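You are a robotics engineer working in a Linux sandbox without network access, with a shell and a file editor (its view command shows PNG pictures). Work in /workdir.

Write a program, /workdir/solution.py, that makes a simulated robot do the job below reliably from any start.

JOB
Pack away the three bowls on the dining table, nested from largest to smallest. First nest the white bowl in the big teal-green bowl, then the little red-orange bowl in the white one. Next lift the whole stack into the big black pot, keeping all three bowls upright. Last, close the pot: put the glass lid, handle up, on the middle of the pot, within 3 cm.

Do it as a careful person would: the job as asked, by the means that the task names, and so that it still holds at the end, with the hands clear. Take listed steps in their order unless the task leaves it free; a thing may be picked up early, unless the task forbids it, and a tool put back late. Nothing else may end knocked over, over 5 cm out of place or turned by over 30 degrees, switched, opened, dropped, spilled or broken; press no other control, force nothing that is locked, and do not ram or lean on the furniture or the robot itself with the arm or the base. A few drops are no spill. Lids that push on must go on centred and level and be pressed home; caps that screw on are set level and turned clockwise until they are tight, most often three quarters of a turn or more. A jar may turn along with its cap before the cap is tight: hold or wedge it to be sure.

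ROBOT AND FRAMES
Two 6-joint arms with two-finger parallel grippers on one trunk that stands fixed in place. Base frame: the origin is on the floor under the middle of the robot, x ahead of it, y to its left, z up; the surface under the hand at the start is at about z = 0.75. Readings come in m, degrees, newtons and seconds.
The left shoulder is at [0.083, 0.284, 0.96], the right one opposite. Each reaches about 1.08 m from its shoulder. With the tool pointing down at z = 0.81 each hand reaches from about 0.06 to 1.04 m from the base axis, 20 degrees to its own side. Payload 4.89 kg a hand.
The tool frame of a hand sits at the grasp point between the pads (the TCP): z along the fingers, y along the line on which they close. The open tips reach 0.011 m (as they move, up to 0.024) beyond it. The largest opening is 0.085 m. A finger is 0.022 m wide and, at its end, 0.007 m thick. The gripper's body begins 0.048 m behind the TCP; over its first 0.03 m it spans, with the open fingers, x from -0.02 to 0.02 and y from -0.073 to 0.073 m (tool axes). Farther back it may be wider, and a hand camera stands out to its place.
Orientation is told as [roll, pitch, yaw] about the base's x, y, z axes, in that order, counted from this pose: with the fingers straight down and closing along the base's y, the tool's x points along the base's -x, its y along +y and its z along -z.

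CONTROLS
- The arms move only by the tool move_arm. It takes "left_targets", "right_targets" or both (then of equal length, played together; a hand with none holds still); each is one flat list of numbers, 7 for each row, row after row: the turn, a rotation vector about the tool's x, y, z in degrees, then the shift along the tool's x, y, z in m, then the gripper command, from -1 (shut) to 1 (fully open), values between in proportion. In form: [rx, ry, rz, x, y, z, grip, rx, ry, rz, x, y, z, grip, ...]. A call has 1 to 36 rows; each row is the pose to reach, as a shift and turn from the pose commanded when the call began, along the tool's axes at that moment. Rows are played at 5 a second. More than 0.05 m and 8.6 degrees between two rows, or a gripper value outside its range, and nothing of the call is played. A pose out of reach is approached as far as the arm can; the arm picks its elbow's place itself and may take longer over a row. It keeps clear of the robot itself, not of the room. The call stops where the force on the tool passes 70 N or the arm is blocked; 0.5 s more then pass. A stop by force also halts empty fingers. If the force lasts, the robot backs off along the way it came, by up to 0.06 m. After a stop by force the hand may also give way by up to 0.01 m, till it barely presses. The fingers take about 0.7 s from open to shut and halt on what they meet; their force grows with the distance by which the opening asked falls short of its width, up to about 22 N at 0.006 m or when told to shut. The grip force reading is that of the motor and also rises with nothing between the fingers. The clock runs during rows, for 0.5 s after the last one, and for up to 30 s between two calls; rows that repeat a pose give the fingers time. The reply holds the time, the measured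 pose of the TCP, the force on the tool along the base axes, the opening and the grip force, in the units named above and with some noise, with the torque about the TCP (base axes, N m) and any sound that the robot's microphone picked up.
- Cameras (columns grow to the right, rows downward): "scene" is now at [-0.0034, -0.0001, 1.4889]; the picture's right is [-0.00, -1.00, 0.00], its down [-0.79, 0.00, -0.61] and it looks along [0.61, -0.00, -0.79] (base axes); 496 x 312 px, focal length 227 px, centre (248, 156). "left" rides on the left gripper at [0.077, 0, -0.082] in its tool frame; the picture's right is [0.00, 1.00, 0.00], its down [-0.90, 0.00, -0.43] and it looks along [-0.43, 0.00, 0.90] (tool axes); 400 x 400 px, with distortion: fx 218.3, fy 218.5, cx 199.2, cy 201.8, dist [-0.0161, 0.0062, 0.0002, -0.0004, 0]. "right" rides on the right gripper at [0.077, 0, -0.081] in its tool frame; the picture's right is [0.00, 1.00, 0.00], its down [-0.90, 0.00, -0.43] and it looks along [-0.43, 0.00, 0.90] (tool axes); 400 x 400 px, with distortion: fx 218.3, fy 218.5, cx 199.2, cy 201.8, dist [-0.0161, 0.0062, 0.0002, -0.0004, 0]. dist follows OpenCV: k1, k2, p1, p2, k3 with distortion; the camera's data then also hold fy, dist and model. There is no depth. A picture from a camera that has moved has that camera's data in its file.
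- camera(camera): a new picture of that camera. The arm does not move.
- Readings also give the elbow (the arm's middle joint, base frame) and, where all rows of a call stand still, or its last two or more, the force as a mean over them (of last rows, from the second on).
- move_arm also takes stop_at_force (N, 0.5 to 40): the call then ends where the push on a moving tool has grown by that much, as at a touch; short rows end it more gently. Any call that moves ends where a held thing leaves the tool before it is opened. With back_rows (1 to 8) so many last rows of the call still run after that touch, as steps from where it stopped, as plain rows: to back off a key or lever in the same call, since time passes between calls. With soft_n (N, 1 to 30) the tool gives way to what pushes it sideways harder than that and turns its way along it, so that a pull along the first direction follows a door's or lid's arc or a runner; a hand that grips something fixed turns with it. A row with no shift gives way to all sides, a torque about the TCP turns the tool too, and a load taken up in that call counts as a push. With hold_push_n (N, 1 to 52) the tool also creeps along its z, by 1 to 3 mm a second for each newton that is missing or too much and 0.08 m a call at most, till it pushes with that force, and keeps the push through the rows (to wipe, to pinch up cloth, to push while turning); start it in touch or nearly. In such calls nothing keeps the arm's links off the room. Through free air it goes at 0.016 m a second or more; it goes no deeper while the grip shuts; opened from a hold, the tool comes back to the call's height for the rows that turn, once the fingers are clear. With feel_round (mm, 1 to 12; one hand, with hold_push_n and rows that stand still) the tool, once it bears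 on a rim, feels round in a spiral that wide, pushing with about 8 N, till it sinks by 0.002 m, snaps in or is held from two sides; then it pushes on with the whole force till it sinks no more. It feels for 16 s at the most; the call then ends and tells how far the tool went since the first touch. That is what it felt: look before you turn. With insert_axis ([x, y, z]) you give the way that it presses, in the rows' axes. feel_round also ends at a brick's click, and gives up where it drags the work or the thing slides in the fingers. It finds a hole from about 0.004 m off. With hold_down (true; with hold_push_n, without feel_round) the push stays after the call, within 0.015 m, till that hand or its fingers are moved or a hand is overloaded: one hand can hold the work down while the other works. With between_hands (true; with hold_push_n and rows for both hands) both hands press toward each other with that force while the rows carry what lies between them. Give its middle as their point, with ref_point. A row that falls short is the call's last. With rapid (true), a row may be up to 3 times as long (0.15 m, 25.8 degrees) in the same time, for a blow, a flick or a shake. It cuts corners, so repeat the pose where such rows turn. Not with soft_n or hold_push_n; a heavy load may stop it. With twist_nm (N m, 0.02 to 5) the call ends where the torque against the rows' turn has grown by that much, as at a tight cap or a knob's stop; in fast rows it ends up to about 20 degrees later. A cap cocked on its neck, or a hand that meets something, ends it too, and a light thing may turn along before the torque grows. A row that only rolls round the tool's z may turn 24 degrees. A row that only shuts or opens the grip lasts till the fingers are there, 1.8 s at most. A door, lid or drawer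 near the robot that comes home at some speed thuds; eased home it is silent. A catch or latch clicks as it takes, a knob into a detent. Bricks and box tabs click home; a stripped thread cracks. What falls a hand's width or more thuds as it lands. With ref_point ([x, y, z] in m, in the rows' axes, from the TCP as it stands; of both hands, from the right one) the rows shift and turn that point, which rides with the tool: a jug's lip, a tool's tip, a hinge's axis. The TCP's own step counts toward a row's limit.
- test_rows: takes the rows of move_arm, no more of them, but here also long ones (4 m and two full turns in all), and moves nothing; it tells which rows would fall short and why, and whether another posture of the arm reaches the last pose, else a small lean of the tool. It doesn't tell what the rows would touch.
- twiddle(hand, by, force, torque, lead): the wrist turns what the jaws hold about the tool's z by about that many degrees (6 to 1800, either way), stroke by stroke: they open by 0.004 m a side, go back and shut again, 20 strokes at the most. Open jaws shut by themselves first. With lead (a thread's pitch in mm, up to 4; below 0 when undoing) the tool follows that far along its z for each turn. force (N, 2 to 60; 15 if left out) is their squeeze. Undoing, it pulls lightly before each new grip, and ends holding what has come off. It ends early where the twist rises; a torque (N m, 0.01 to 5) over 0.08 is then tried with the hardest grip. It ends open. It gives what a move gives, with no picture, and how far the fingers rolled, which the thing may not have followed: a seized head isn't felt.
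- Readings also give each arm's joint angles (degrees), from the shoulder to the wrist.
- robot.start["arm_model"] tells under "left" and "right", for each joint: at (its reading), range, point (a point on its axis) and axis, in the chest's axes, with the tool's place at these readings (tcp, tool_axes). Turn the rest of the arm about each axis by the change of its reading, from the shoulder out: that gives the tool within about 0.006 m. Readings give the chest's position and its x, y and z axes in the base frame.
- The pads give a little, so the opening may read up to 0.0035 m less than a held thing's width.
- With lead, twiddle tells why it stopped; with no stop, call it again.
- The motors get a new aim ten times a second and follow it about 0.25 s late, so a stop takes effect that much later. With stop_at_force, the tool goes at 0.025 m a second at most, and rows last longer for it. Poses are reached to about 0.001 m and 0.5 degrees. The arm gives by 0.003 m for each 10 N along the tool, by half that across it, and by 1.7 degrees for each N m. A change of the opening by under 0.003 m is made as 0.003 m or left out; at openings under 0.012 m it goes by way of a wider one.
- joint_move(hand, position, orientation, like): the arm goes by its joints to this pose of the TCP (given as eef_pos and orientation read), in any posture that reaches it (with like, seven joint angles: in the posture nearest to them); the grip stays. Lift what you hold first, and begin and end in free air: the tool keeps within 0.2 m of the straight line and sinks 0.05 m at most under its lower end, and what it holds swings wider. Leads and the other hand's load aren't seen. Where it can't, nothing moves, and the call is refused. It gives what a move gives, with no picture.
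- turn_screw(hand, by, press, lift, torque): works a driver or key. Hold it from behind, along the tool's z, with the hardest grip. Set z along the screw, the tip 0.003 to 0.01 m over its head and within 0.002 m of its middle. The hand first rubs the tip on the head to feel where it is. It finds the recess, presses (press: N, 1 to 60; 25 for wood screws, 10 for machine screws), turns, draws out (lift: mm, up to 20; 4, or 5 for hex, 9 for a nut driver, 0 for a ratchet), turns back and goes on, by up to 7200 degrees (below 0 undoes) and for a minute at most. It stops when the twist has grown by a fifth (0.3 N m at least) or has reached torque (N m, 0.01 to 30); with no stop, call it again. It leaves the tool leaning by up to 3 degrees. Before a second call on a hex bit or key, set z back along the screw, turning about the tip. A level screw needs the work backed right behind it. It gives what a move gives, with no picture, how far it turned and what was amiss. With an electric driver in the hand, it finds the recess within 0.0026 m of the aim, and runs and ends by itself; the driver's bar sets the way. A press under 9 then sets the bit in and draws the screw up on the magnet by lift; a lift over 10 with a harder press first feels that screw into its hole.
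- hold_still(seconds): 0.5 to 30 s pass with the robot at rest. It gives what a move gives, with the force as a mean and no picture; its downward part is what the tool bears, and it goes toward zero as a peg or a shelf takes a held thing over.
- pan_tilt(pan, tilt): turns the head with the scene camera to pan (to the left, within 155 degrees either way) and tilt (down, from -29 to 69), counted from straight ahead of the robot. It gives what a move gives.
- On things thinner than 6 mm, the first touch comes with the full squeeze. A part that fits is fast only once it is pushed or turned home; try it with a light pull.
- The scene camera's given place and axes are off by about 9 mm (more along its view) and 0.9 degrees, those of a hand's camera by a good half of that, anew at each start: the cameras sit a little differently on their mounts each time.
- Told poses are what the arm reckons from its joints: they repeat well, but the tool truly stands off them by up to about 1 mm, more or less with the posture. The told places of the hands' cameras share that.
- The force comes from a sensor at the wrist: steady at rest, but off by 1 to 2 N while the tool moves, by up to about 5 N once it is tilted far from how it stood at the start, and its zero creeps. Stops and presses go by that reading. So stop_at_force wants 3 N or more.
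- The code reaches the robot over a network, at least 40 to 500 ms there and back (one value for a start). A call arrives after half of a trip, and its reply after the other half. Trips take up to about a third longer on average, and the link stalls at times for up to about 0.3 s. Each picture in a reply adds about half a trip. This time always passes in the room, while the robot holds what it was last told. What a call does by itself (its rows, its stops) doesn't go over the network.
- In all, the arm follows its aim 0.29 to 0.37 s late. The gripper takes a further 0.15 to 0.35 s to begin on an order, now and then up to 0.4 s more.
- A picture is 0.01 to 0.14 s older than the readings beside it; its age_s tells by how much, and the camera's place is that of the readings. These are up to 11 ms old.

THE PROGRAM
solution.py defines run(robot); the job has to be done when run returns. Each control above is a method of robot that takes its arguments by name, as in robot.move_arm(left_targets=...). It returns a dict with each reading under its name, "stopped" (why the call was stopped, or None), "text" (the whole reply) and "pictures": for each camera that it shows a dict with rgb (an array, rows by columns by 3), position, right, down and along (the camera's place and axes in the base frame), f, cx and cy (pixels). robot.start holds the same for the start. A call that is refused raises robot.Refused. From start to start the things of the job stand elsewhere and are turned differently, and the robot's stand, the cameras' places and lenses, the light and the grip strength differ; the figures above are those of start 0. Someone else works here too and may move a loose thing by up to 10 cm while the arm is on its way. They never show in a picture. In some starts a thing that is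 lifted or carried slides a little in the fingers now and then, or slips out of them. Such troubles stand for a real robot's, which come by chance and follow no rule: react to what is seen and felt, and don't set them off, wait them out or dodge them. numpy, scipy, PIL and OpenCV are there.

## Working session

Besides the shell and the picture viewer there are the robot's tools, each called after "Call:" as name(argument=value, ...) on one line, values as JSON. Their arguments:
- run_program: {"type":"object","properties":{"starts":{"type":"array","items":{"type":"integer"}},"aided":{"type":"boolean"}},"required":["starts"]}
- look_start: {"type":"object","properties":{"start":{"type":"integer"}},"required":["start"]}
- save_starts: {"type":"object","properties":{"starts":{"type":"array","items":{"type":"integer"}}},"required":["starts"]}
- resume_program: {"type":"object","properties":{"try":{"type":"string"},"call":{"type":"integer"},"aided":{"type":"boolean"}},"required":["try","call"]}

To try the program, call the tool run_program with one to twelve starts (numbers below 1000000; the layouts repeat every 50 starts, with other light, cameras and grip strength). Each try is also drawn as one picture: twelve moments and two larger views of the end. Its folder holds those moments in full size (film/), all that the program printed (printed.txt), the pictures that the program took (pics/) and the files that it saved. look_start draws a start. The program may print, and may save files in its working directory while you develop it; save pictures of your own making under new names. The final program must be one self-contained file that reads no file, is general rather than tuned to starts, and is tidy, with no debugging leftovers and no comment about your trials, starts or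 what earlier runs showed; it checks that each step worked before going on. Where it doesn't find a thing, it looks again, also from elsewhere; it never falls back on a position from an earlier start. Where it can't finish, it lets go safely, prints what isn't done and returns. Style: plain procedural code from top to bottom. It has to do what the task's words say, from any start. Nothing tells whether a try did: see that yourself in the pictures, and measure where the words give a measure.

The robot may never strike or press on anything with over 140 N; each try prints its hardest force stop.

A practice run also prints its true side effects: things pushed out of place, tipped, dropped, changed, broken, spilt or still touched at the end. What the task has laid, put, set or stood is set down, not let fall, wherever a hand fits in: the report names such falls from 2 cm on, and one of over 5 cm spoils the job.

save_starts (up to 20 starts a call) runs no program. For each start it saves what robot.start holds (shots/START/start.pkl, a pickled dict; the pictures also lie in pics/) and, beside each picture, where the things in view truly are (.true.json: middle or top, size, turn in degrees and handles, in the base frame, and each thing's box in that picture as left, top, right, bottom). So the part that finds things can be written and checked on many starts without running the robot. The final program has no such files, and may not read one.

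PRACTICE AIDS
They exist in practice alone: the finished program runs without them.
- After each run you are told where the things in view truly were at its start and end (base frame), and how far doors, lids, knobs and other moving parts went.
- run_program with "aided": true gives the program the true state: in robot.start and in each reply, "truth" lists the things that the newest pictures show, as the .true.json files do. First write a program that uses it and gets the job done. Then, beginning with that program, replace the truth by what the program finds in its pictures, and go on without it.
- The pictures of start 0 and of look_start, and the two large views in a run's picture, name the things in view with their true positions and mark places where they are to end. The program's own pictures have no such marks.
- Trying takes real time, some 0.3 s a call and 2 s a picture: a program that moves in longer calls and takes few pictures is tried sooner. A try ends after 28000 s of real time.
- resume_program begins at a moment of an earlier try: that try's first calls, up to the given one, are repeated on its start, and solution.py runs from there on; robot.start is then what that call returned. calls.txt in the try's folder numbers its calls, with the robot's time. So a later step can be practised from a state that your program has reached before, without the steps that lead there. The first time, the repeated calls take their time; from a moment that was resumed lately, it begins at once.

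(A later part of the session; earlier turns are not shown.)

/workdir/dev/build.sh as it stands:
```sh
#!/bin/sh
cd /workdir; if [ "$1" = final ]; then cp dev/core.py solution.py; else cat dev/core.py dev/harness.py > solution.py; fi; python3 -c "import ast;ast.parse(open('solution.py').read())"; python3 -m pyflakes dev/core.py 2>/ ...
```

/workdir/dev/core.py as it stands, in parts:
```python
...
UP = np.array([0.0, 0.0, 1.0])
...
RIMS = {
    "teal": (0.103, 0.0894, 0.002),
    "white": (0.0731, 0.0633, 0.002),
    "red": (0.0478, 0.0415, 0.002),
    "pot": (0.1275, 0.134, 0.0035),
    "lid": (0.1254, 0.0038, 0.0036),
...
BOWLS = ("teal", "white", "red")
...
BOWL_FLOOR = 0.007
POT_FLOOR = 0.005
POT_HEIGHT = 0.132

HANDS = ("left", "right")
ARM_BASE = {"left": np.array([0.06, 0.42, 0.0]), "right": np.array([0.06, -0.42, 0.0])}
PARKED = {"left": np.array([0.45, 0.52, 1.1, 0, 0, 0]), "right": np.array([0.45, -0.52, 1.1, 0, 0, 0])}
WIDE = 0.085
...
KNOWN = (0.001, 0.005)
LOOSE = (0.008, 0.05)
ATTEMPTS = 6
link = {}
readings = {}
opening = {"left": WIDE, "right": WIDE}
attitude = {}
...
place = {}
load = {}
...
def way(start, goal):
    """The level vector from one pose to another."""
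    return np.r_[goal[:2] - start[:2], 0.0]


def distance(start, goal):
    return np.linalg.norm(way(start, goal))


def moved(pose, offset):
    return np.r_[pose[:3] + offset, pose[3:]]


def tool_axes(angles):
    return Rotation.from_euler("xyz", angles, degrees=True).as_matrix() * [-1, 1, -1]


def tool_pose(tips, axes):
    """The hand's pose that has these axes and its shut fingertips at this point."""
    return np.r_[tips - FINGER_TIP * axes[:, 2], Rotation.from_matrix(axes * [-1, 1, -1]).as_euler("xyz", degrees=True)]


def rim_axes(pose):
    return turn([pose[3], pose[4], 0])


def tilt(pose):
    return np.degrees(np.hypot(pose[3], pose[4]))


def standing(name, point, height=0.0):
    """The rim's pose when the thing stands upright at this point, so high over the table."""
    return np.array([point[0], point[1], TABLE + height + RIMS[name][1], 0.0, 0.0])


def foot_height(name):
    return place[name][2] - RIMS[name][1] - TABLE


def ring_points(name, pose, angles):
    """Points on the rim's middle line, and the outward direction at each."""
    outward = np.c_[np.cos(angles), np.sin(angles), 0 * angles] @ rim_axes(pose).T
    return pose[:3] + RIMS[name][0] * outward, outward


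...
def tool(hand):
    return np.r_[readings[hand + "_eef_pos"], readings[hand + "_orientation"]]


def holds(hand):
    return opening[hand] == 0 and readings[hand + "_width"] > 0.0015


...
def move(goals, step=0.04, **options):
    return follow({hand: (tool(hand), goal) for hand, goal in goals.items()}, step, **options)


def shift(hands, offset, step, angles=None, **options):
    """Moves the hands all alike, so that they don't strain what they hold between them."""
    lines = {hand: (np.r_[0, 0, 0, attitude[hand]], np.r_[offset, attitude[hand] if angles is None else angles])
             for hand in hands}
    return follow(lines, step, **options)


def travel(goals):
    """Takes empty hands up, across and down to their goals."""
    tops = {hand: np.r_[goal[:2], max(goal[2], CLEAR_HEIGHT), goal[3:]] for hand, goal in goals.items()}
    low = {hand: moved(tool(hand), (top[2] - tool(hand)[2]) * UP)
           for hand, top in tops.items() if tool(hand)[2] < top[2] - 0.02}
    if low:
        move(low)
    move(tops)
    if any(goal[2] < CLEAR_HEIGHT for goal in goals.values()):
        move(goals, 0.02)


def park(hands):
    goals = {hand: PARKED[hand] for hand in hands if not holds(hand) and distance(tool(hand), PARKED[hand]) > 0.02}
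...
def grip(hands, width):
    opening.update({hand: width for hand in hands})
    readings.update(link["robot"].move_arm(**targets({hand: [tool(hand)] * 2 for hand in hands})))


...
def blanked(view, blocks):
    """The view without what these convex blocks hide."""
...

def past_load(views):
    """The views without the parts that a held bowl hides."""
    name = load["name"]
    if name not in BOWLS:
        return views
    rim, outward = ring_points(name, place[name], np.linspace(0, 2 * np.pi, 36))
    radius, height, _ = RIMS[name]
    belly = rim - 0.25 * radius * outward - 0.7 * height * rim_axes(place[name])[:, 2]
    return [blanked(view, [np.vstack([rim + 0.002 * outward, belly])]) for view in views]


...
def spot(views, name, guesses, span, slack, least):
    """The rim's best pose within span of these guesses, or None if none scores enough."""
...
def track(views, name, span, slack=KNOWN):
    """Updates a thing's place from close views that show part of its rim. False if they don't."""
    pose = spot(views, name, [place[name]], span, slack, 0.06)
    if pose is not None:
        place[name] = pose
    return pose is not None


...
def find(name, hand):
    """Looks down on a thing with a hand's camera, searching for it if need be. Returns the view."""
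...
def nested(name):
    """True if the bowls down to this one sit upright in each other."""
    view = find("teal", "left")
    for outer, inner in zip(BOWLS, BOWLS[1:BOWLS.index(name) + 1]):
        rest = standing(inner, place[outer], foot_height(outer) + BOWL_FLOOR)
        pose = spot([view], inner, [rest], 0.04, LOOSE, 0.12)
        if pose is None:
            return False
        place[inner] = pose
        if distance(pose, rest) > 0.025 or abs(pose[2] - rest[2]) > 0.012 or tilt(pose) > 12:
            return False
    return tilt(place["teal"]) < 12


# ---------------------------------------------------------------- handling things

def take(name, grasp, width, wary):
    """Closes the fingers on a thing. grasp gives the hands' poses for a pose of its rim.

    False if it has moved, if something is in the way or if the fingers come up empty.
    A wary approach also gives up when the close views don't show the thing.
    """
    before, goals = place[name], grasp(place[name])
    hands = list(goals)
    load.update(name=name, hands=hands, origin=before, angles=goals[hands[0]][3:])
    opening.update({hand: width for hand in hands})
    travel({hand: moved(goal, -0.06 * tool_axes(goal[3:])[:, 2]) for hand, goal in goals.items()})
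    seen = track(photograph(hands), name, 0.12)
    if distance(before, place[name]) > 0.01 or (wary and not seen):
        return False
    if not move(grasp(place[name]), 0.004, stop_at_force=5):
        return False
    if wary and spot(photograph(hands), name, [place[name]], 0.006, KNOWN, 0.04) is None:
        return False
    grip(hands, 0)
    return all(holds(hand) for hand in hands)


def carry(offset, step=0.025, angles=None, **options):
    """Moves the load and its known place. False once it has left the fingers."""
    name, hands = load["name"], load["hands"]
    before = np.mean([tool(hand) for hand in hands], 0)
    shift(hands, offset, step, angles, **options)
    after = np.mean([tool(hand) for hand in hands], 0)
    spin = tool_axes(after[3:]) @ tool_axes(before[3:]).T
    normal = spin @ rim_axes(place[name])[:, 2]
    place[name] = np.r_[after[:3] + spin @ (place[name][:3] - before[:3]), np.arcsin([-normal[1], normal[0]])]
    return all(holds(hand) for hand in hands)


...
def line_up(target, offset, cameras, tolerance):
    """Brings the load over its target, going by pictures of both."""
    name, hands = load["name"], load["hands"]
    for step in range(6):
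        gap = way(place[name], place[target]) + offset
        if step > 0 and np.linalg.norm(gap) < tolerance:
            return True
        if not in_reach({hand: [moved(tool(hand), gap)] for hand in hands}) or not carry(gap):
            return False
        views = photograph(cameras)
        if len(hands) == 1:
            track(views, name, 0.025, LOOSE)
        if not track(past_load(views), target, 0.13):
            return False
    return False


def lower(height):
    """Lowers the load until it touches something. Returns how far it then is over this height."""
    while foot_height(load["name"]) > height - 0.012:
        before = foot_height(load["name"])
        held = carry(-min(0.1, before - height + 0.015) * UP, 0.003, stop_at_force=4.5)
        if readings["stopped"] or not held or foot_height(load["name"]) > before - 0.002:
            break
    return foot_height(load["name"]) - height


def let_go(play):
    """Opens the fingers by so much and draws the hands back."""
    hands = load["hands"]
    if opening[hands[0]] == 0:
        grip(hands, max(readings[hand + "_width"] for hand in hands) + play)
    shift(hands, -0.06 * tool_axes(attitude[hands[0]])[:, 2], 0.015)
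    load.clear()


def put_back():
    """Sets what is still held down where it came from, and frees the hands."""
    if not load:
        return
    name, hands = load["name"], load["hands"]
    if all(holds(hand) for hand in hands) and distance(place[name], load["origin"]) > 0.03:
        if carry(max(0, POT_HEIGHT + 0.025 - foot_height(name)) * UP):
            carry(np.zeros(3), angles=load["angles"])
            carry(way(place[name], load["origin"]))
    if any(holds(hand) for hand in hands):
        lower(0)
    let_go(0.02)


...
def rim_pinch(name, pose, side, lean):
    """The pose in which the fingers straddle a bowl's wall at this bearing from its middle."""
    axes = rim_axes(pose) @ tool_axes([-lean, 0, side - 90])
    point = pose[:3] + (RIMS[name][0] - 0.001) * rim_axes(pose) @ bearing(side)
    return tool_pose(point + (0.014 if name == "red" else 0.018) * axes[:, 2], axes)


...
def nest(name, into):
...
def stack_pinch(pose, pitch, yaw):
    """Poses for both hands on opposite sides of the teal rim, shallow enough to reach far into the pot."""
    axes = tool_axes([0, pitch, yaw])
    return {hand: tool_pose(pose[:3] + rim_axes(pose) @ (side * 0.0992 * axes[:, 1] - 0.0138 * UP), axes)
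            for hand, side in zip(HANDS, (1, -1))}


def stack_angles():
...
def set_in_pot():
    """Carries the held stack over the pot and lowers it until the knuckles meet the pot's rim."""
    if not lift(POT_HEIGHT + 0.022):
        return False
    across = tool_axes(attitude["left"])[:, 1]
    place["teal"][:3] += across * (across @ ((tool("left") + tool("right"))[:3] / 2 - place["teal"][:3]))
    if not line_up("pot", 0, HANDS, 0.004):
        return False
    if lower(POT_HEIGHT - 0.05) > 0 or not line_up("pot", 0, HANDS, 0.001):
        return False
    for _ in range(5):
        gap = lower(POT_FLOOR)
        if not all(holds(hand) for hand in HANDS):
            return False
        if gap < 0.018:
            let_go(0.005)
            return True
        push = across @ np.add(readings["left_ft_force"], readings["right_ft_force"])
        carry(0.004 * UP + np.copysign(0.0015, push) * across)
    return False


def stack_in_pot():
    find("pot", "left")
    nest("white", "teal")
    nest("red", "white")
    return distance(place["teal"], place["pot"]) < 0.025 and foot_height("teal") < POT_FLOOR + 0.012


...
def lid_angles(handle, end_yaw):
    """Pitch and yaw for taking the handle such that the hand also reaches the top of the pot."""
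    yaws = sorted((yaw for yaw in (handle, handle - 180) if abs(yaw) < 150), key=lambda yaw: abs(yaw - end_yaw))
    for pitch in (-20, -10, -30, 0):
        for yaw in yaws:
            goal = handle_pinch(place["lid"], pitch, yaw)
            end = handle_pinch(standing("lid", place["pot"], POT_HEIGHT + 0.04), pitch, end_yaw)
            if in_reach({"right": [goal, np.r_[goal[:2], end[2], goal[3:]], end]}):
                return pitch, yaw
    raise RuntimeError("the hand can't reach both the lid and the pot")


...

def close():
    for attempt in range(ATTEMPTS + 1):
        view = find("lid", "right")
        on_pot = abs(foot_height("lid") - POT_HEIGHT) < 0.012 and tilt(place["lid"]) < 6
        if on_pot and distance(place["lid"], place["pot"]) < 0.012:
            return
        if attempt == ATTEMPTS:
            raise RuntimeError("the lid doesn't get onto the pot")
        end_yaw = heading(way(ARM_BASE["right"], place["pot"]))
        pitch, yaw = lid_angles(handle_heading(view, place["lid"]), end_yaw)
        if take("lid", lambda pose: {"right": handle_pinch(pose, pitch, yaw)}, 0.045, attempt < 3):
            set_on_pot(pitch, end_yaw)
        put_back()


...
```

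```bash
cd /workdir; cp dev/core.py dev/core_v1.py; python3 - <<'EOF'
s=open('dev/core.py').read()
def rep(a,b):
    global s
    assert s.count(a)==1,(s.count(a),a)
    s=s.replace(a,b)

rep('''        move(goals, 0.02)


def park''','''        move(goals, 0.004, stop_at_force=8)


def park''')

rep('''def past_load(views):
    """The views without the parts that a held bowl hides."""
    name = load["name"]
    if name not in BOWLS:
        return views
    rim, outward = ring_points(name, place[name], np.linspace(0, 2 * np.pi, 36))
    radius, height, _ = RIMS[name]
    belly = rim - 0.25 * radius * outward - 0.7 * height * rim_axes(place[name])[:, 2]
    return [blanked(view, [np.vstack([rim + 0.002 * outward, belly])]) for view in views]
''','''def without(views, name):
    """The views without the parts that this thing covers."""
    rim, outward = ring_points(name, place[name], np.linspace(0, 2 * np.pi, 36))
    radius, height, tube = RIMS[name]
    belly = rim - 0.25 * radius * outward - 0.7 * height * rim_axes(place[name])[:, 2]
    return [blanked(view, [np.vstack([rim + tube * outward, belly])]) for view in views]
''')
rep('''        if not track(past_load(views), target, 0.13):''','''        if not track(without(views, name) if name in BOWLS else views, target, 0.13):''')

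rep('''        rest = standing(inner, place[outer], foot_height(outer) + BOWL_FLOOR)
        pose = spot([view], inner, [rest], 0.04, LOOSE, 0.12)
        if pose is None:
            return False
        place[inner] = pose
        if distance(pose, rest) > 0.025 or abs(pose[2] - rest[2]) > 0.012 or tilt(pose) > 12:
            return False
    return tilt(place["teal"]) < 12
''','''        rest = moved(place[outer], (RIMS[inner][1] + BOWL_FLOOR - RIMS[outer][1]) * rim_axes(place[outer])[:, 2])
        pose = spot([view], inner, [rest], 0.04, LOOSE, 0.12)
        if pose is None:
            return False
        place[inner] = pose
        if distance(pose, rest) > 0.025 or abs(pose[2] - rest[2]) > 0.012 or tilt(pose - rest) > 12:
            return False
    return True
''')
rep('''    """True if the bowls down to this one sit upright in each other."""''','''    """True if the bowls down to this one sit squarely in each other."""''')

rep('''# ---------------------------------------------------------------- handling things

''','''# ---------------------------------------------------------------- handling things

def holders():
    return [hand for hand in load["hands"] if holds(hand)]


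def secure():
    return holders() == load["hands"]


''')
rep('''    grip(hands, 0)
    return all(holds(hand) for hand in hands)
''','''    grip(hands, 0)
    return secure()
''')
rep('''np.arcsin([-normal[1], normal[0]])]
    return all(holds(hand) for hand in hands)
''','''np.arcsin([-normal[1], normal[0]])]
    return secure()
''')
rep('''    while foot_height(load["name"]) > height - 0.012:
        before = foot_height(load["name"])
        held = carry(-min(0.1, before - height + 0.015) * UP, 0.003, stop_at_force=4.5)
        if readings["stopped"] or not held or foot_height(load["name"]) > before - 0.002:
            break
    return foot_height(load["name"]) - height
''','''    name = load["name"]
    while holders() and foot_height(name) > height - 0.012:
        before, holding = foot_height(name), holders()
        carry(-min(0.1, before - height + 0.015) * UP, 0.003, stop_at_force=4.5)
        if holders() == holding and (readings["stopped"] or foot_height(name) > before - 0.002):
            break
    return foot_height(name) - height
''')
rep('''def put_back():
    """Sets what is still held down where it came from, and frees the hands."""
    if not load:
        return
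    name, hands = load["name"], load["hands"]
    if all(holds(hand) for hand in hands) and distance(place[name], load["origin"]) > 0.03:
        if carry(max(0, POT_HEIGHT + 0.025 - foot_height(name)) * UP):
            carry(np.zeros(3), angles=load["angles"])
            carry(way(place[name], load["origin"]))
    if any(holds(hand) for hand in hands):
        lower(0)
    let_go(0.02)
''','''def roll_down(hand, gap):
    """Rolls a stack that hangs from one hand and just touches the table back onto its foot."""
    shift([other for other in HANDS if other != hand], 0.06 * UP, 0.015)
    outward = SIDE[hand] * tool_axes(attitude[hand])[:, 1]
    for out, down in ((0.75, 0.4), (0.5, 0.6)):
        if holds(hand):
            shift([hand], gap * (out * outward - down * UP), 0.003, stop_at_force=20)


def put_back():
    """Sets what is still held down where it came from, and frees the hands."""
    if not load:
        return
    name = load["name"]
    if holders() and distance(place[name], load["origin"]) > 0.03:
        carry(max(0, POT_HEIGHT + (0.025 if secure() else 0.1) - foot_height(name)) * UP)
        carry(np.zeros(3), angles=load["angles"])
        carry(way(place[name], load["origin"]))
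    gap = lower(0)
    if holders() and not secure():
        roll_down(holders()[0], gap)
    let_go(0.02)
''')
rep('''HANDS = ("left", "right")
''','''HANDS = ("left", "right")
SIDE = {"left": 1, "right": -1}
''')
rep('''    axes = tool_axes([0, pitch, yaw])
    return {hand: tool_pose(pose[:3] + rim_axes(pose) @ (side * 0.0992 * axes[:, 1] - 0.0138 * UP), axes)
            for hand, side in zip(HANDS, (1, -1))}
''','''    axes = tool_axes([0, pitch, yaw])
    rim = rim_axes(pose) if tilt(pose) > 4 else np.eye(3)
    radius, depth = (0.0987, 0.0178) if pitch == 0 else (0.0992, 0.0138)
    return {hand: tool_pose(pose[:3] + rim @ (SIDE[hand] * radius * axes[:, 1] - depth * UP), axes) for hand in HANDS}
''')
rep('''    across = tool_axes(attitude["left"])[:, 1]
    place["teal"][:3] +=''','''    uneven = (tool("left")[2] - tool("right")[2]) / 2
    if abs(uneven) > 0.004:
        move({hand: moved(tool(hand), -SIDE[hand] * uneven * UP) for hand in HANDS}, 0.004)
        place["teal"][3:] = 0
    across = tool_axes(attitude["left"])[:, 1]
    place["teal"][:3] +=''')
rep('''    if lower(POT_HEIGHT - 0.05) > 0 or not line_up("pot", 0, HANDS, 0.001):
        return False
    for _ in range(5):
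        gap = lower(POT_FLOOR)
        if not all(holds(hand) for hand in HANDS):
            return False
        if gap < 0.018:
            let_go(0.005)
            return True
''','''    if lower(POT_HEIGHT - 0.05) > 0 or (secure() and not line_up("pot", 0, HANDS, 0.001)):
        return False
    for gap in (0.019, 0.019, 0.021, 0.024, 0.028):
        if lower(POT_FLOOR) < gap or not secure():
            let_go(0.005)
            return True
''')
rep('''    find("pot", "left")
    nest("white", "teal")
    nest("red", "white")
    return distance(place["teal"], place["pot"]) < 0.025 and foot_height("teal") < POT_FLOOR + 0.012
''','''    """True if the stack stands in the pot. A stack that has come apart is nested anew."""
    find("pot", "left")
    if not nested("red"):
        nest("white", "teal")
        nest("red", "white")
    upright = max(tilt(place[name]) for name in BOWLS) < 15
    return upright and distance(place["teal"], place["pot"]) < 0.025 and foot_height("teal") < POT_FLOOR + 0.012
''')
rep('''    yaws = sorted((yaw for yaw in (handle, handle - 180) if abs(yaw) < 150), key=lambda yaw: abs(yaw - end_yaw))
''','''    yaws = sorted((yaw for yaw in (handle, handle - 180) if -100 < yaw < 150), key=lambda yaw: abs(yaw - end_yaw))
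''')
rep('''def close():
    for attempt in range(ATTEMPTS + 1):
        view = find("lid", "right")
        on_pot = abs(foot_height("lid") - POT_HEIGHT) < 0.012 and tilt(place["lid"]) < 6
        if on_pot and distance(place["lid"], place["pot"]) < 0.012:
            return
''','''def closed(view):
    """True if the lid lies level on the middle of the pot, with none of the pot's rim beside it."""
    if abs(foot_height("lid") - POT_HEIGHT) > 0.012:
        return False
    beside = spot(without([view], "lid"), "pot", [place["pot"]], 0.13, KNOWN, 0.12)
    if beside is not None:
        place["pot"] = beside
    return tilt(place["lid"]) < 6 and distance(place["lid"], place["pot"]) < 0.012


def close():
    for attempt in range(ATTEMPTS + 1):
        view = find("lid", "right")
        if closed(view):
            return
''')
open('dev/core.py','w').write(s)
EOF
cat > dev/x2.py <<'EOF'

# ---- experiment: one hand lets go of the stack, put_back rolls it down
_N={'white':'soup bowl','teal':'snack bowl','red':'salsa bowl','pot':'stock pot','lid':'pot lid'}
TT={}
def tru(r=None,keep=False):
    r=r or link['robot'].camera(camera='scene')
    for t in r['truth']:
        for k,n in _N.items():
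            if t['name']==n and 'centre' in t:
                TT[k]=t
                if not keep: place[k]=standing(k,t['centre'],t['foot_top_z'][0]-0.75)
def st(): return ' '.join(f"{k[0]}{TT[k]['tilt']}" for k in BOWLS)+f" y{TT['teal']['centre'][1]:.2f}"
def blind(name,goals):
    hands=list(goals); load.update(name=name,hands=hands,origin=place[name],angles=goals[hands[0]][3:]); opening.update({h:0.028 for h in hands})
    travel({h:moved(g,-0.06*tool_axes(g[3:])[:,2]) for h,g in goals.items()}); move(goals,0.015); grip(hands,0)
_rd=roll_down; S=['']
def roll_down(hand,gap):
    tru(keep=True); S[0]+=f" touch gap{gap:.3f} [{st()}]"; _rd(hand,gap); tru(keep=True)
    S[0]+=f" rolled z{tool(hand)[2]:.3f} F{readings[hand+'_ft_force']} {'STOP' if readings['stopped'] else ''} w{readings[hand+'_width']} [{st()}]"
def run(robot):
    link['robot']=robot; readings.update(robot.start); attitude.update({h:tool(h)[3:] for h in HANDS}); tru(robot.start)
    park(['right'])
    for n,into in (('white','teal'),('red','white')):
        for _ in range(4):
            blind(n,{'left':rim_pinch(n,place[n],90,14)})
            if holds('left') and carry(0.16*UP) and carry(way(place[n],place[into])-[0,0.005,0],angles=np.array([-10.,0,0])) and carry(-0.12*UP): lower(foot_height(into)+0.007)
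            let_go(0.009); travel({'left':np.r_[0.45,0.5,1.0,0,0,0]}); tru()
            if distance(place[n],place[into])<0.03: break
    for k,H in enumerate((0.03,0.06,0.09,0.11,0.11)):
        blind('teal',stack_pinch(place['teal'],0,0)); y0=place['teal'][1]; gf=readings['left_grip_force']
        ok=carry(H*UP,0.02); loser='left' if y0>0.02 else 'right'
        if ok: grip([loser],readings[loser+'_width']+0.004); readings.update(robot.hold_still(seconds=0.6))
        S[0]=f"H{H} gf{gf:.0f} {'forced' if ok else 'OWN'} keep={holders()}"
        put_back(); park(HANDS); tru(); print(S[0],'end',st())
        if max(TT[b]['tilt'] for b in BOWLS)>10 or distance(place['teal'],place['red'])>0.04: break
EOF
cat dev/core.py dev/x2.py > solution.py; python3 -m pyflakes dev/core.py
```

```text
python3.13: No module named pyflakes
```

Call:
run_program(starts=[2,4,5,6], aided=true)

```text
start 2: the program ran to its end; ended at 89 s after 44 calls; force stops 0; side effects: snack bowl is still touched; picture: runs/009_start2/film.png
truly, at the start (base frame, m): soup bowl middle [0.393, 0.293, 0.783], turned 64.0 degrees; snack bowl middle [0.411, 0.026, 0.796], turned 176.0 degrees; salsa bowl middle [0.61, 0.32, 0.772], turned 90.0 degrees; stock pot top [0.706, 0.045, 0.755], turned 85.0 degrees; pot lid middle [0.618, -0.33, 0.783], turned 17.0 degrees; stock pot middle [0.706, 0.045, 0.816], turned 85.0 degrees; domino middle [0.627, 0.46, 0.754], turned -118.0 degrees; domino middle [0.692, 0.444, 0.754], turned 164.0 degrees; domino middle [0.644, 0.41, 0.754], turned 152.0 degrees; domino middle [0.581, 0.412, 0.754], turned 137.0 degrees; domino middle [0.57, 0.462, 0.754], turned -176.0 degrees; domino middle [0.684, 0.529, 0.754], turned 126.0 degrees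; domino middle [0.621, 0.531, 0.754], turned 157.0 degrees; domino middle [0.734, 0.413, 0.754], turned -129.0 degrees; domino middle [0.738, 0.537, 0.754], turned -83.0 degrees; domino middle [0.564, 0.359, 0.754], turned 160.0 degrees
truly, at the end (base frame, m): soup bowl middle [0.418, -0.021, 0.805], turned 65.0 degrees; snack bowl middle [0.418, -0.033, 0.817], turned 171.0 degrees; salsa bowl middle [0.421, -0.011, 0.796], turned 86.0 degrees; stock pot top [0.706, 0.045, 0.755], turned 85.0 degrees; pot lid middle [0.618, -0.33, 0.783], turned 17.0 degrees; stock pot middle [0.706, 0.045, 0.816], turned 85.0 degrees; domino box middle [0.43, 0.55, 0.775], turned 94.0 degrees; domino middle [0.535, 0.547, 0.754], turned -26.0 degrees; domino middle [0.553, 0.591, 0.754], turned -84.0 degrees; domino middle [0.57, 0.462, 0.754], turned -176.0 degrees; domino middle [0.6, 0.594, 0.754], turned 123.0 degrees; domino middle [0.581, 0.412, 0.754], turned 137.0 degrees; domino middle [0.621, 0.531, 0.754], turned 157.0 degrees; domino middle [0.627, 0.46, 0.754], turned -118.0 degrees; domino middle [0.562, 0.362, 0.754], turned 161.0 degrees; domino middle [0.644, 0.41, 0.754], turned 152.0 degrees
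H0.03 gf44 forced keep=['right'] touch gap0.027 [t12 w12 r12 y0.02] rolled z0.850 F[-0.1, 5.0, 2.6]  w0.0091 [t1 w1 r1 y-0.01] end t25 w25 r25 y-0.03

start 4: the program ran to its end; ended at 91 s after 44 calls; force stops 0; side effects: snack bowl is still touched; picture: runs/009_start4/film.png
truly, at the start (base frame, m): soup bowl middle [0.34, 0.384, 0.783], turned -32.0 degrees; snack bowl middle [0.372, 0.08, 0.796], turned 147.0 degrees; salsa bowl middle [0.56, 0.37, 0.772], turned 90.0 degrees; stock pot top [0.67, 0.08, 0.755], turned 90.0 degrees; pot lid middle [0.404, -0.275, 0.783], turned -90.0 degrees; stock pot middle [0.67, 0.08, 0.816], turned 90.0 degrees; domino middle [0.514, 0.409, 0.754], turned 160.0 degrees; domino middle [0.532, 0.461, 0.754], turned 137.0 degrees; domino middle [0.52, 0.511, 0.754], turned -176.0 degrees; domino box middle [0.38, 0.6, 0.775], turned 94.0 degrees; domino middle [0.577, 0.51, 0.754], turned -118.0 degrees; domino middle [0.594, 0.46, 0.754], turned 152.0 degrees; domino middle [0.485, 0.597, 0.754], turned -26.0 degrees; domino middle [0.571, 0.581, 0.754], turned 157.0 degrees
truly, at the end (base frame, m): soup bowl middle [0.374, 0.03, 0.802], turned -33.0 degrees; snack bowl middle [0.379, 0.019, 0.814], turned 144.0 degrees; salsa bowl middle [0.378, 0.04, 0.792], turned 85.0 degrees; stock pot top [0.67, 0.08, 0.755], turned 90.0 degrees; pot lid middle [0.404, -0.275, 0.783], turned -90.0 degrees; stock pot middle [0.67, 0.08, 0.816], turned 90.0 degrees; domino box middle [0.38, 0.6, 0.775], turned 94.0 degrees; domino middle [0.52, 0.511, 0.754], turned -176.0 degrees; domino middle [0.485, 0.597, 0.754], turned -26.0 degrees; domino middle [0.532, 0.461, 0.754], turned 137.0 degrees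; domino middle [0.512, 0.412, 0.754], turned 161.0 degrees; domino middle [0.577, 0.51, 0.754], turned -118.0 degrees; domino middle [0.503, 0.641, 0.754], turned -84.0 degrees; domino middle [0.571, 0.581, 0.754], turned 157.0 degrees; domino middle [0.594, 0.46, 0.754], turned 152.0 degrees; domino middle [0.55, 0.644, 0.754], turned 123.0 degrees
H0.03 gf25 forced keep=['right'] touch gap0.027 [t11 w11 r11 y0.07] rolled z0.849 F[-0.7, 2.4, 0.1]  w0.0093 [t0 w0 r0 y0.05] end t26 w26 r26 y0.02

start 5: the program ran to its end; ended at 93 s after 44 calls; force stops 0; side effects: snack bowl is still touched; picture: runs/009_start5/film.png
truly, at the start (base frame, m): soup bowl middle [0.485, 0.3, 0.783], turned -1.0 degrees; snack bowl middle [0.441, 0.064, 0.796], turned -169.0 degrees; salsa bowl middle [0.66, 0.37, 0.772], turned 90.0 degrees; stock pot top [0.77, 0.08, 0.755], turned 90.0 degrees; pot lid middle [0.719, -0.276, 0.783], turned 110.0 degrees; stock pot middle [0.77, 0.08, 0.816], turned 90.0 degrees; domino middle [0.614, 0.409, 0.754], turned 160.0 degrees; domino middle [0.632, 0.461, 0.754], turned 137.0 degrees; domino middle [0.62, 0.511, 0.754], turned -176.0 degrees; domino box middle [0.48, 0.6, 0.775], turned 94.0 degrees; domino middle [0.694, 0.46, 0.754], turned 152.0 degrees; domino middle [0.677, 0.51, 0.754], turned -118.0 degrees; domino middle [0.585, 0.597, 0.754], turned -26.0 degrees
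truly, at the end (base frame, m): soup bowl middle [0.437, 0.011, 0.802], turned 1.0 degrees; snack bowl middle [0.436, 0.0, 0.814], turned -167.0 degrees; salsa bowl middle [0.437, 0.022, 0.792], turned 95.0 degrees; pot lid middle [0.719, -0.276, 0.783], turned 110.0 degrees; stock pot middle [0.77, 0.08, 0.816], turned 90.0 degrees; domino box middle [0.48, 0.6, 0.775], turned 94.0 degrees; domino middle [0.585, 0.597, 0.754], turned -26.0 degrees; domino middle [0.62, 0.511, 0.754], turned -176.0 degrees; domino middle [0.632, 0.461, 0.754], turned 137.0 degrees; domino middle [0.61, 0.414, 0.754], turned 161.0 degrees; domino middle [0.603, 0.641, 0.754], turned -84.0 degrees; domino middle [0.677, 0.51, 0.754], turned -118.0 degrees; domino middle [0.671, 0.581, 0.754], turned 157.0 degrees; domino middle [0.65, 0.644, 0.754], turned 123.0 degrees; domino middle [0.694, 0.46, 0.754], turned 152.0 degrees
H0.03 gf43 forced keep=['right'] touch gap0.027 [t12 w12 r12 y0.05] rolled z0.848 F[-0.2, 3.7, 1.3]  w0.0068 [t0 w0 r0 y0.03] end t27 w27 r27 y0.00

start 6: the program ran to its end; ended at 94 s after 44 calls; force stops 0; side effects: snack bowl is still touched; picture: runs/009_start6/film.png
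truly, at the start (base frame, m): soup bowl middle [0.395, 0.343, 0.783], turned -175.0 degrees; snack bowl middle [0.358, 0.098, 0.796], turned -2.0 degrees; salsa bowl middle [0.56, 0.37, 0.772], turned 90.0 degrees; stock pot top [0.67, 0.08, 0.755], turned 90.0 degrees; pot lid middle [0.583, -0.28, 0.783], turned 89.0 degrees; stock pot middle [0.67, 0.08, 0.816], turned 90.0 degrees; domino middle [0.531, 0.462, 0.754], turned 137.0 degrees; domino middle [0.514, 0.409, 0.754], turned 160.0 degrees; domino middle [0.52, 0.512, 0.754], turned -176.0 degrees; domino middle [0.593, 0.46, 0.754], turned 152.0 degrees; domino middle [0.577, 0.51, 0.754], turned -118.0 degrees; domino middle [0.485, 0.597, 0.754], turned -26.0 degrees; domino middle [0.571, 0.581, 0.754], turned 157.0 degrees; domino box middle [0.38, 0.6, 0.775], turned 94.0 degrees; domino middle [0.642, 0.494, 0.754], turned 164.0 degrees; domino middle [0.634, 0.579, 0.754], turned 126.0 degrees
truly, at the end (base frame, m): soup bowl middle [0.36, 0.049, 0.802], turned -176.0 degrees; snack bowl middle [0.362, 0.038, 0.814], turned -5.0 degrees; salsa bowl middle [0.36, 0.062, 0.792], turned 89.0 degrees; stock pot top [0.67, 0.08, 0.755], turned 90.0 degrees; pot lid middle [0.583, -0.28, 0.783], turned 89.0 degrees; stock pot middle [0.67, 0.08, 0.816], turned 90.0 degrees; domino box middle [0.38, 0.6, 0.775], turned 94.0 degrees; domino middle [0.52, 0.512, 0.754], turned -176.0 degrees; domino middle [0.485, 0.597, 0.754], turned -26.0 degrees; domino middle [0.531, 0.462, 0.754], turned 137.0 degrees; domino middle [0.513, 0.412, 0.754], turned 161.0 degrees; domino middle [0.577, 0.51, 0.754], turned -118.0 degrees; domino middle [0.503, 0.641, 0.754], turned -84.0 degrees; domino middle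 [0.571, 0.581, 0.754], turned 157.0 degrees; domino middle [0.593, 0.46, 0.754], turned 152.0 degrees; domino middle [0.55, 0.644, 0.754], turned 123.0 degrees
H0.03 gf27 forced keep=['right'] touch gap0.027 [t11 w11 r11 y0.09] rolled z0.848 F[0.4, 3.5, -0.7]  w0.01 [t0 w0 r0 y0.07] end t26 w26 r25 y0.04
```

View /workdir/runs/009_start4/film.png

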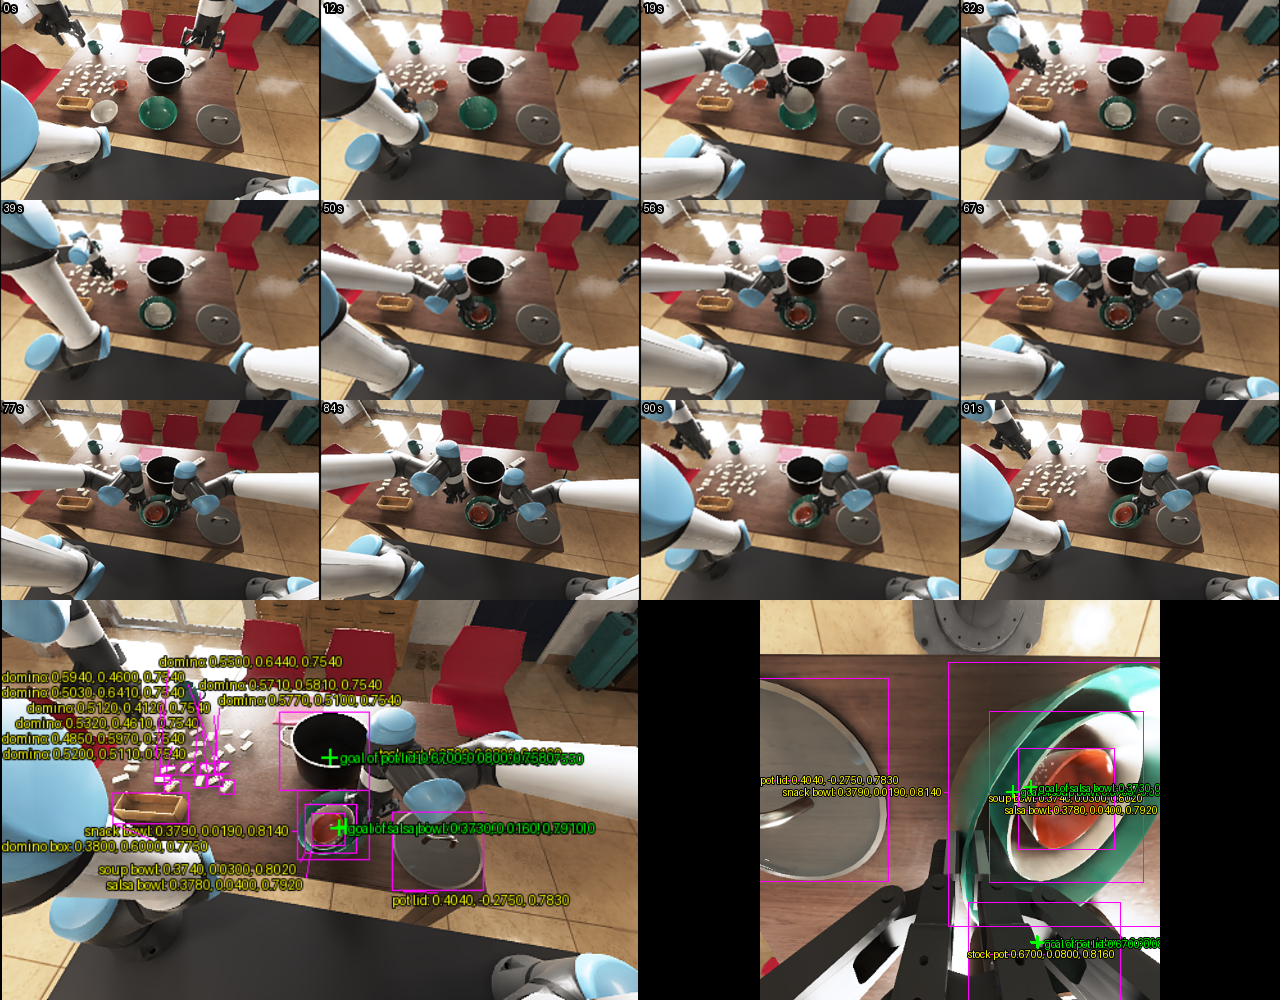

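```bash
cd /workdir; tail -14 runs/009_start4/calls.txt | cut -c1-260
```

```text
31 71.0 s move_arm
32 72.4 s move_arm
33 74.2 s move_arm
34 75.5 s hold_still
35 76.7 s move_arm
36 76.8 s camera
37 78.7 s move_arm
38 81.3 s move_arm
39 83.9 s move_arm
40 84.0 s camera
41 85.9 s move_arm
42 87.5 s move_arm
43 90.3 s move_arm
44 90.5 s camera
```

```bash
cd /workdir; python3 - <<'EOF'
s=open('dev/core.py').read()
a='''    if opening[hands[0]] == 0:
'''
assert a in s
s=s.replace(a,'''    if any(opening[hand] == 0 for hand in hands):
''')
open('dev/core.py','w').write(s)
EOF
cat dev/core.py dev/x2.py > solution.py
```

```text
(no output)
```

Call:
run_program(starts=[2,4,5], aided=true)

```text
start 2: the program ran to its end; ended at 263 s after 126 calls; force stops 0; side effects: none; picture: runs/010_start2/film.png
truly, at the start (base frame, m): soup bowl middle [0.393, 0.293, 0.783], turned 64.0 degrees; snack bowl middle [0.411, 0.026, 0.796], turned 176.0 degrees; salsa bowl middle [0.61, 0.32, 0.772], turned 90.0 degrees; stock pot top [0.706, 0.045, 0.755], turned 85.0 degrees; pot lid middle [0.618, -0.33, 0.783], turned 17.0 degrees; stock pot middle [0.706, 0.045, 0.816], turned 85.0 degrees; domino middle [0.627, 0.46, 0.754], turned -118.0 degrees; domino middle [0.692, 0.444, 0.754], turned 164.0 degrees; domino middle [0.644, 0.41, 0.754], turned 152.0 degrees; domino middle [0.581, 0.412, 0.754], turned 137.0 degrees; domino middle [0.57, 0.462, 0.754], turned -176.0 degrees; domino middle [0.684, 0.529, 0.754], turned 126.0 degrees; domino middle [0.621, 0.531, 0.754], turned 157.0 degrees; domino middle [0.734, 0.413, 0.754], turned -129.0 degrees; domino middle [0.738, 0.537, 0.754], turned -83.0 degrees; domino middle [0.564, 0.359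, 0.754], turned 160.0 degrees
truly, at the end (base frame, m): soup bowl middle [0.409, -0.002, 0.789], turned 79.0 degrees; snack bowl middle [0.408, -0.018, 0.795], turned 166.0 degrees; salsa bowl middle [0.411, 0.012, 0.785], turned 107.0 degrees; stock pot top [0.706, 0.045, 0.755], turned 85.0 degrees; pot lid middle [0.618, -0.33, 0.783], turned 17.0 degrees; stock pot middle [0.706, 0.045, 0.816], turned 85.0 degrees; domino box middle [0.43, 0.55, 0.775], turned 94.0 degrees; domino middle [0.535, 0.547, 0.754], turned -26.0 degrees; domino middle [0.553, 0.591, 0.754], turned -84.0 degrees; domino middle [0.57, 0.462, 0.754], turned -176.0 degrees; domino middle [0.6, 0.594, 0.754], turned 123.0 degrees; domino middle [0.581, 0.412, 0.754], turned 137.0 degrees; domino middle [0.621, 0.531, 0.754], turned 157.0 degrees; domino middle [0.627, 0.46, 0.754], turned -118.0 degrees; domino middle [0.564, 0.359, 0.754], turned 160.0 degrees; domino middle [0.644, 0.41, 0.754], turned 152.0 degrees
H0.03 gf44 forced keep=['right'] touch gap0.028 [t12 w12 r12 y0.02] rolled z0.851 F[0.2, 4.9, 2.0]  w0.0091 [t1 w1 r1 y-0.01] end t0 w0 r0 y-0.01
H0.06 gf44 forced keep=['left'] touch gap0.055 [t22 w21 r20 y0.01] rolled z0.851 F[0.3, -4.5, 3.4]  w0.0064 [t1 w1 r1 y0.06] end t0 w0 r0 y0.06
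H0.09 gf44 forced keep=['right'] touch gap0.065 [t29 w26 r25 y0.03] rolled z0.851 F[0.4, 5.4, 3.2]  w0.0064 [t0 w0 r0 y-0.02] end t0 w0 r0 y-0.02
H0.11 gf44 forced keep=['left'] touch gap0.083 [t40 w31 r27 y0.03] rolled z0.854 F[-1.0, -6.7, 10.7]  w0.0056 [t1 w1 r1 y0.08] end t0 w0 r0 y0.08
H0.11 gf44 forced keep=['right'] touch gap0.082 [t40 w35 r28 y0.03] rolled z0.854 F[-1.0, 8.1, 9.1]  w0.0056 [t0 w0 r0 y-0.02] end t0 w0 r0 y-0.02

start 4: the program ran to its end; ended at 245 s after 117 calls; force stops 0; side effects: none; picture: runs/010_start4/film.png
truly, at the start (base frame, m): soup bowl middle [0.34, 0.384, 0.783], turned -32.0 degrees; snack bowl middle [0.372, 0.08, 0.796], turned 147.0 degrees; salsa bowl middle [0.56, 0.37, 0.772], turned 90.0 degrees; stock pot top [0.67, 0.08, 0.755], turned 90.0 degrees; pot lid middle [0.404, -0.275, 0.783], turned -90.0 degrees; stock pot middle [0.67, 0.08, 0.816], turned 90.0 degrees; domino middle [0.514, 0.409, 0.754], turned 160.0 degrees; domino middle [0.532, 0.461, 0.754], turned 137.0 degrees; domino middle [0.52, 0.511, 0.754], turned -176.0 degrees; domino box middle [0.38, 0.6, 0.775], turned 94.0 degrees; domino middle [0.577, 0.51, 0.754], turned -118.0 degrees; domino middle [0.594, 0.46, 0.754], turned 152.0 degrees; domino middle [0.485, 0.597, 0.754], turned -26.0 degrees; domino middle [0.571, 0.581, 0.754], turned 157.0 degrees
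truly, at the end (base frame, m): soup bowl middle [0.381, 0.106, 0.789], turned -40.0 degrees; snack bowl middle [0.382, 0.103, 0.795], turned 135.0 degrees; salsa bowl middle [0.382, 0.098, 0.785], turned 119.0 degrees; stock pot top [0.67, 0.08, 0.755], turned 90.0 degrees; pot lid middle [0.404, -0.275, 0.783], turned -90.0 degrees; stock pot middle [0.67, 0.08, 0.816], turned 90.0 degrees; domino box middle [0.38, 0.6, 0.775], turned 94.0 degrees; domino middle [0.52, 0.511, 0.754], turned -176.0 degrees; domino middle [0.485, 0.597, 0.754], turned -26.0 degrees; domino middle [0.532, 0.461, 0.754], turned 137.0 degrees; domino middle [0.512, 0.412, 0.754], turned 161.0 degrees; domino middle [0.577, 0.51, 0.754], turned -118.0 degrees; domino middle [0.503, 0.641, 0.754], turned -84.0 degrees; domino middle [0.571, 0.581, 0.754], turned 157.0 degrees; domino middle [0.594, 0.46, 0.754], turned 152.0 degrees; domino middle [0.55, 0.644, 0.754], turned 123.0 degrees
H0.03 gf25 forced keep=['right'] touch gap0.027 [t11 w11 r11 y0.07] rolled z0.848 F[-0.8, 3.5, 0.1]  w0.0099 [t0 w0 r0 y0.05] end t0 w0 r0 y0.05
H0.06 gf25 forced keep=['right'] touch gap0.056 [t24 w24 r22 y0.02] rolled z0.851 F[-2.5, 2.9, 3.1]  w0.0072 [t2 w2 r2 y-0.02] end t0 w0 r0 y-0.02
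H0.09 gf25 forced keep=['left'] touch gap0.086 [t41 w37 r33 y0.03] rolled z0.852 F[-0.9, -7.5, 6.7]  w0.006 [t0 w0 r0 y0.08] end t0 w0 r0 y0.08
H0.11 gf25 forced keep=['right'] touch gap0.106 [t55 w50 r38 y0.01] rolled z0.852 F[-1.7, -0.3, 15.1]  w0.0057 [t5 w5 r5 y-0.04] end t0 w0 r0 y-0.04
H0.11 gf25 forced keep=['left'] touch gap0.109 [t57 w52 r11 y0.04] rolled z0.922 F[0.2, -0.9, -4.3] STOP w0.0045 [t30 w25 r16 y0.07] end t0 w0 r0 y0.10

start 5: the program ran to its end; ended at 260 s after 115 calls; force stops 0; side effects: none; picture: runs/010_start5/film.png
truly, at the start (base frame, m): soup bowl middle [0.485, 0.3, 0.783], turned -1.0 degrees; snack bowl middle [0.441, 0.064, 0.796], turned -169.0 degrees; salsa bowl middle [0.66, 0.37, 0.772], turned 90.0 degrees; stock pot top [0.77, 0.08, 0.755], turned 90.0 degrees; pot lid middle [0.719, -0.276, 0.783], turned 110.0 degrees; stock pot middle [0.77, 0.08, 0.816], turned 90.0 degrees; domino middle [0.614, 0.409, 0.754], turned 160.0 degrees; domino middle [0.632, 0.461, 0.754], turned 137.0 degrees; domino middle [0.62, 0.511, 0.754], turned -176.0 degrees; domino box middle [0.48, 0.6, 0.775], turned 94.0 degrees; domino middle [0.694, 0.46, 0.754], turned 152.0 degrees; domino middle [0.677, 0.51, 0.754], turned -118.0 degrees; domino middle [0.585, 0.597, 0.754], turned -26.0 degrees
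truly, at the end (base frame, m): soup bowl middle [0.437, 0.025, 0.789], turned 12.0 degrees; snack bowl middle [0.435, 0.009, 0.795], turned -164.0 degrees; salsa bowl middle [0.436, 0.04, 0.785], turned 99.0 degrees; pot lid middle [0.719, -0.276, 0.783], turned 110.0 degrees; stock pot middle [0.77, 0.08, 0.816], turned 90.0 degrees; domino box middle [0.48, 0.6, 0.775], turned 94.0 degrees; domino middle [0.585, 0.597, 0.754], turned -26.0 degrees; domino middle [0.62, 0.511, 0.754], turned -176.0 degrees; domino middle [0.632, 0.461, 0.754], turned 137.0 degrees; domino middle [0.612, 0.412, 0.754], turned 161.0 degrees; domino middle [0.603, 0.641, 0.754], turned -84.0 degrees; domino middle [0.677, 0.51, 0.754], turned -118.0 degrees; domino middle [0.671, 0.581, 0.754], turned 157.0 degrees; domino middle [0.65, 0.644, 0.754], turned 123.0 degrees; domino middle [0.694, 0.46, 0.754], turned 152.0 degrees
H0.03 gf43 forced keep=['right'] touch gap0.027 [t12 w12 r11 y0.05] rolled z0.848 F[0.5, 4.7, 0.8]  w0.0068 [t0 w0 r0 y0.03] end t0 w0 r0 y0.03
H0.06 gf43 OWN keep=['left'] touch gap0.058 [t26 w24 r22 y0.06] rolled z0.849 F[0.0, -4.8, -0.2]  w0.0068 [t0 w0 r0 y0.11] end t0 w0 r0 y0.11
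H0.09 gf43 forced keep=['right'] touch gap0.074 [t33 w32 r30 y0.07] rolled z0.853 F[-1.2, 7.9, 8.1]  w0.0057 [t0 w0 r0 y0.02] end t0 w0 r0 y0.02
H0.11 gf43 forced keep=['left'] touch gap0.103 [t51 w47 r44 y0.09] rolled z0.852 F[-1.7, 1.4, 17.0]  w0.0052 [t6 w6 r6 y0.14] end t0 w0 r0 y0.14
H0.11 gf42 forced keep=['right'] touch gap0.107 [t52 w50 r47 y0.07] rolled z0.857 F[-0.9, 4.0, 4.9] STOP w0.0044 [t2 w2 r2 y0.01] end t0 w0 r0 y0.01
```

```bash
cd /workdir; python3 - <<'EOF'
s=open('dev/core.py').read()
a='''    if not move(grasp(place[name]), 0.004, stop_at_force=5):
        return False
'''
assert a in s
s=s.replace(a,'''    goals = grasp(place[name])
    move(goals, 0.004, stop_at_force=5)
    if any(np.linalg.norm((tool(hand) - goals[hand])[:3]) > 0.004 for hand in hands):
        return False
''')
open('dev/core.py','w').write(s)
EOF
dev/build.sh
```

```text
938 solution.py
```

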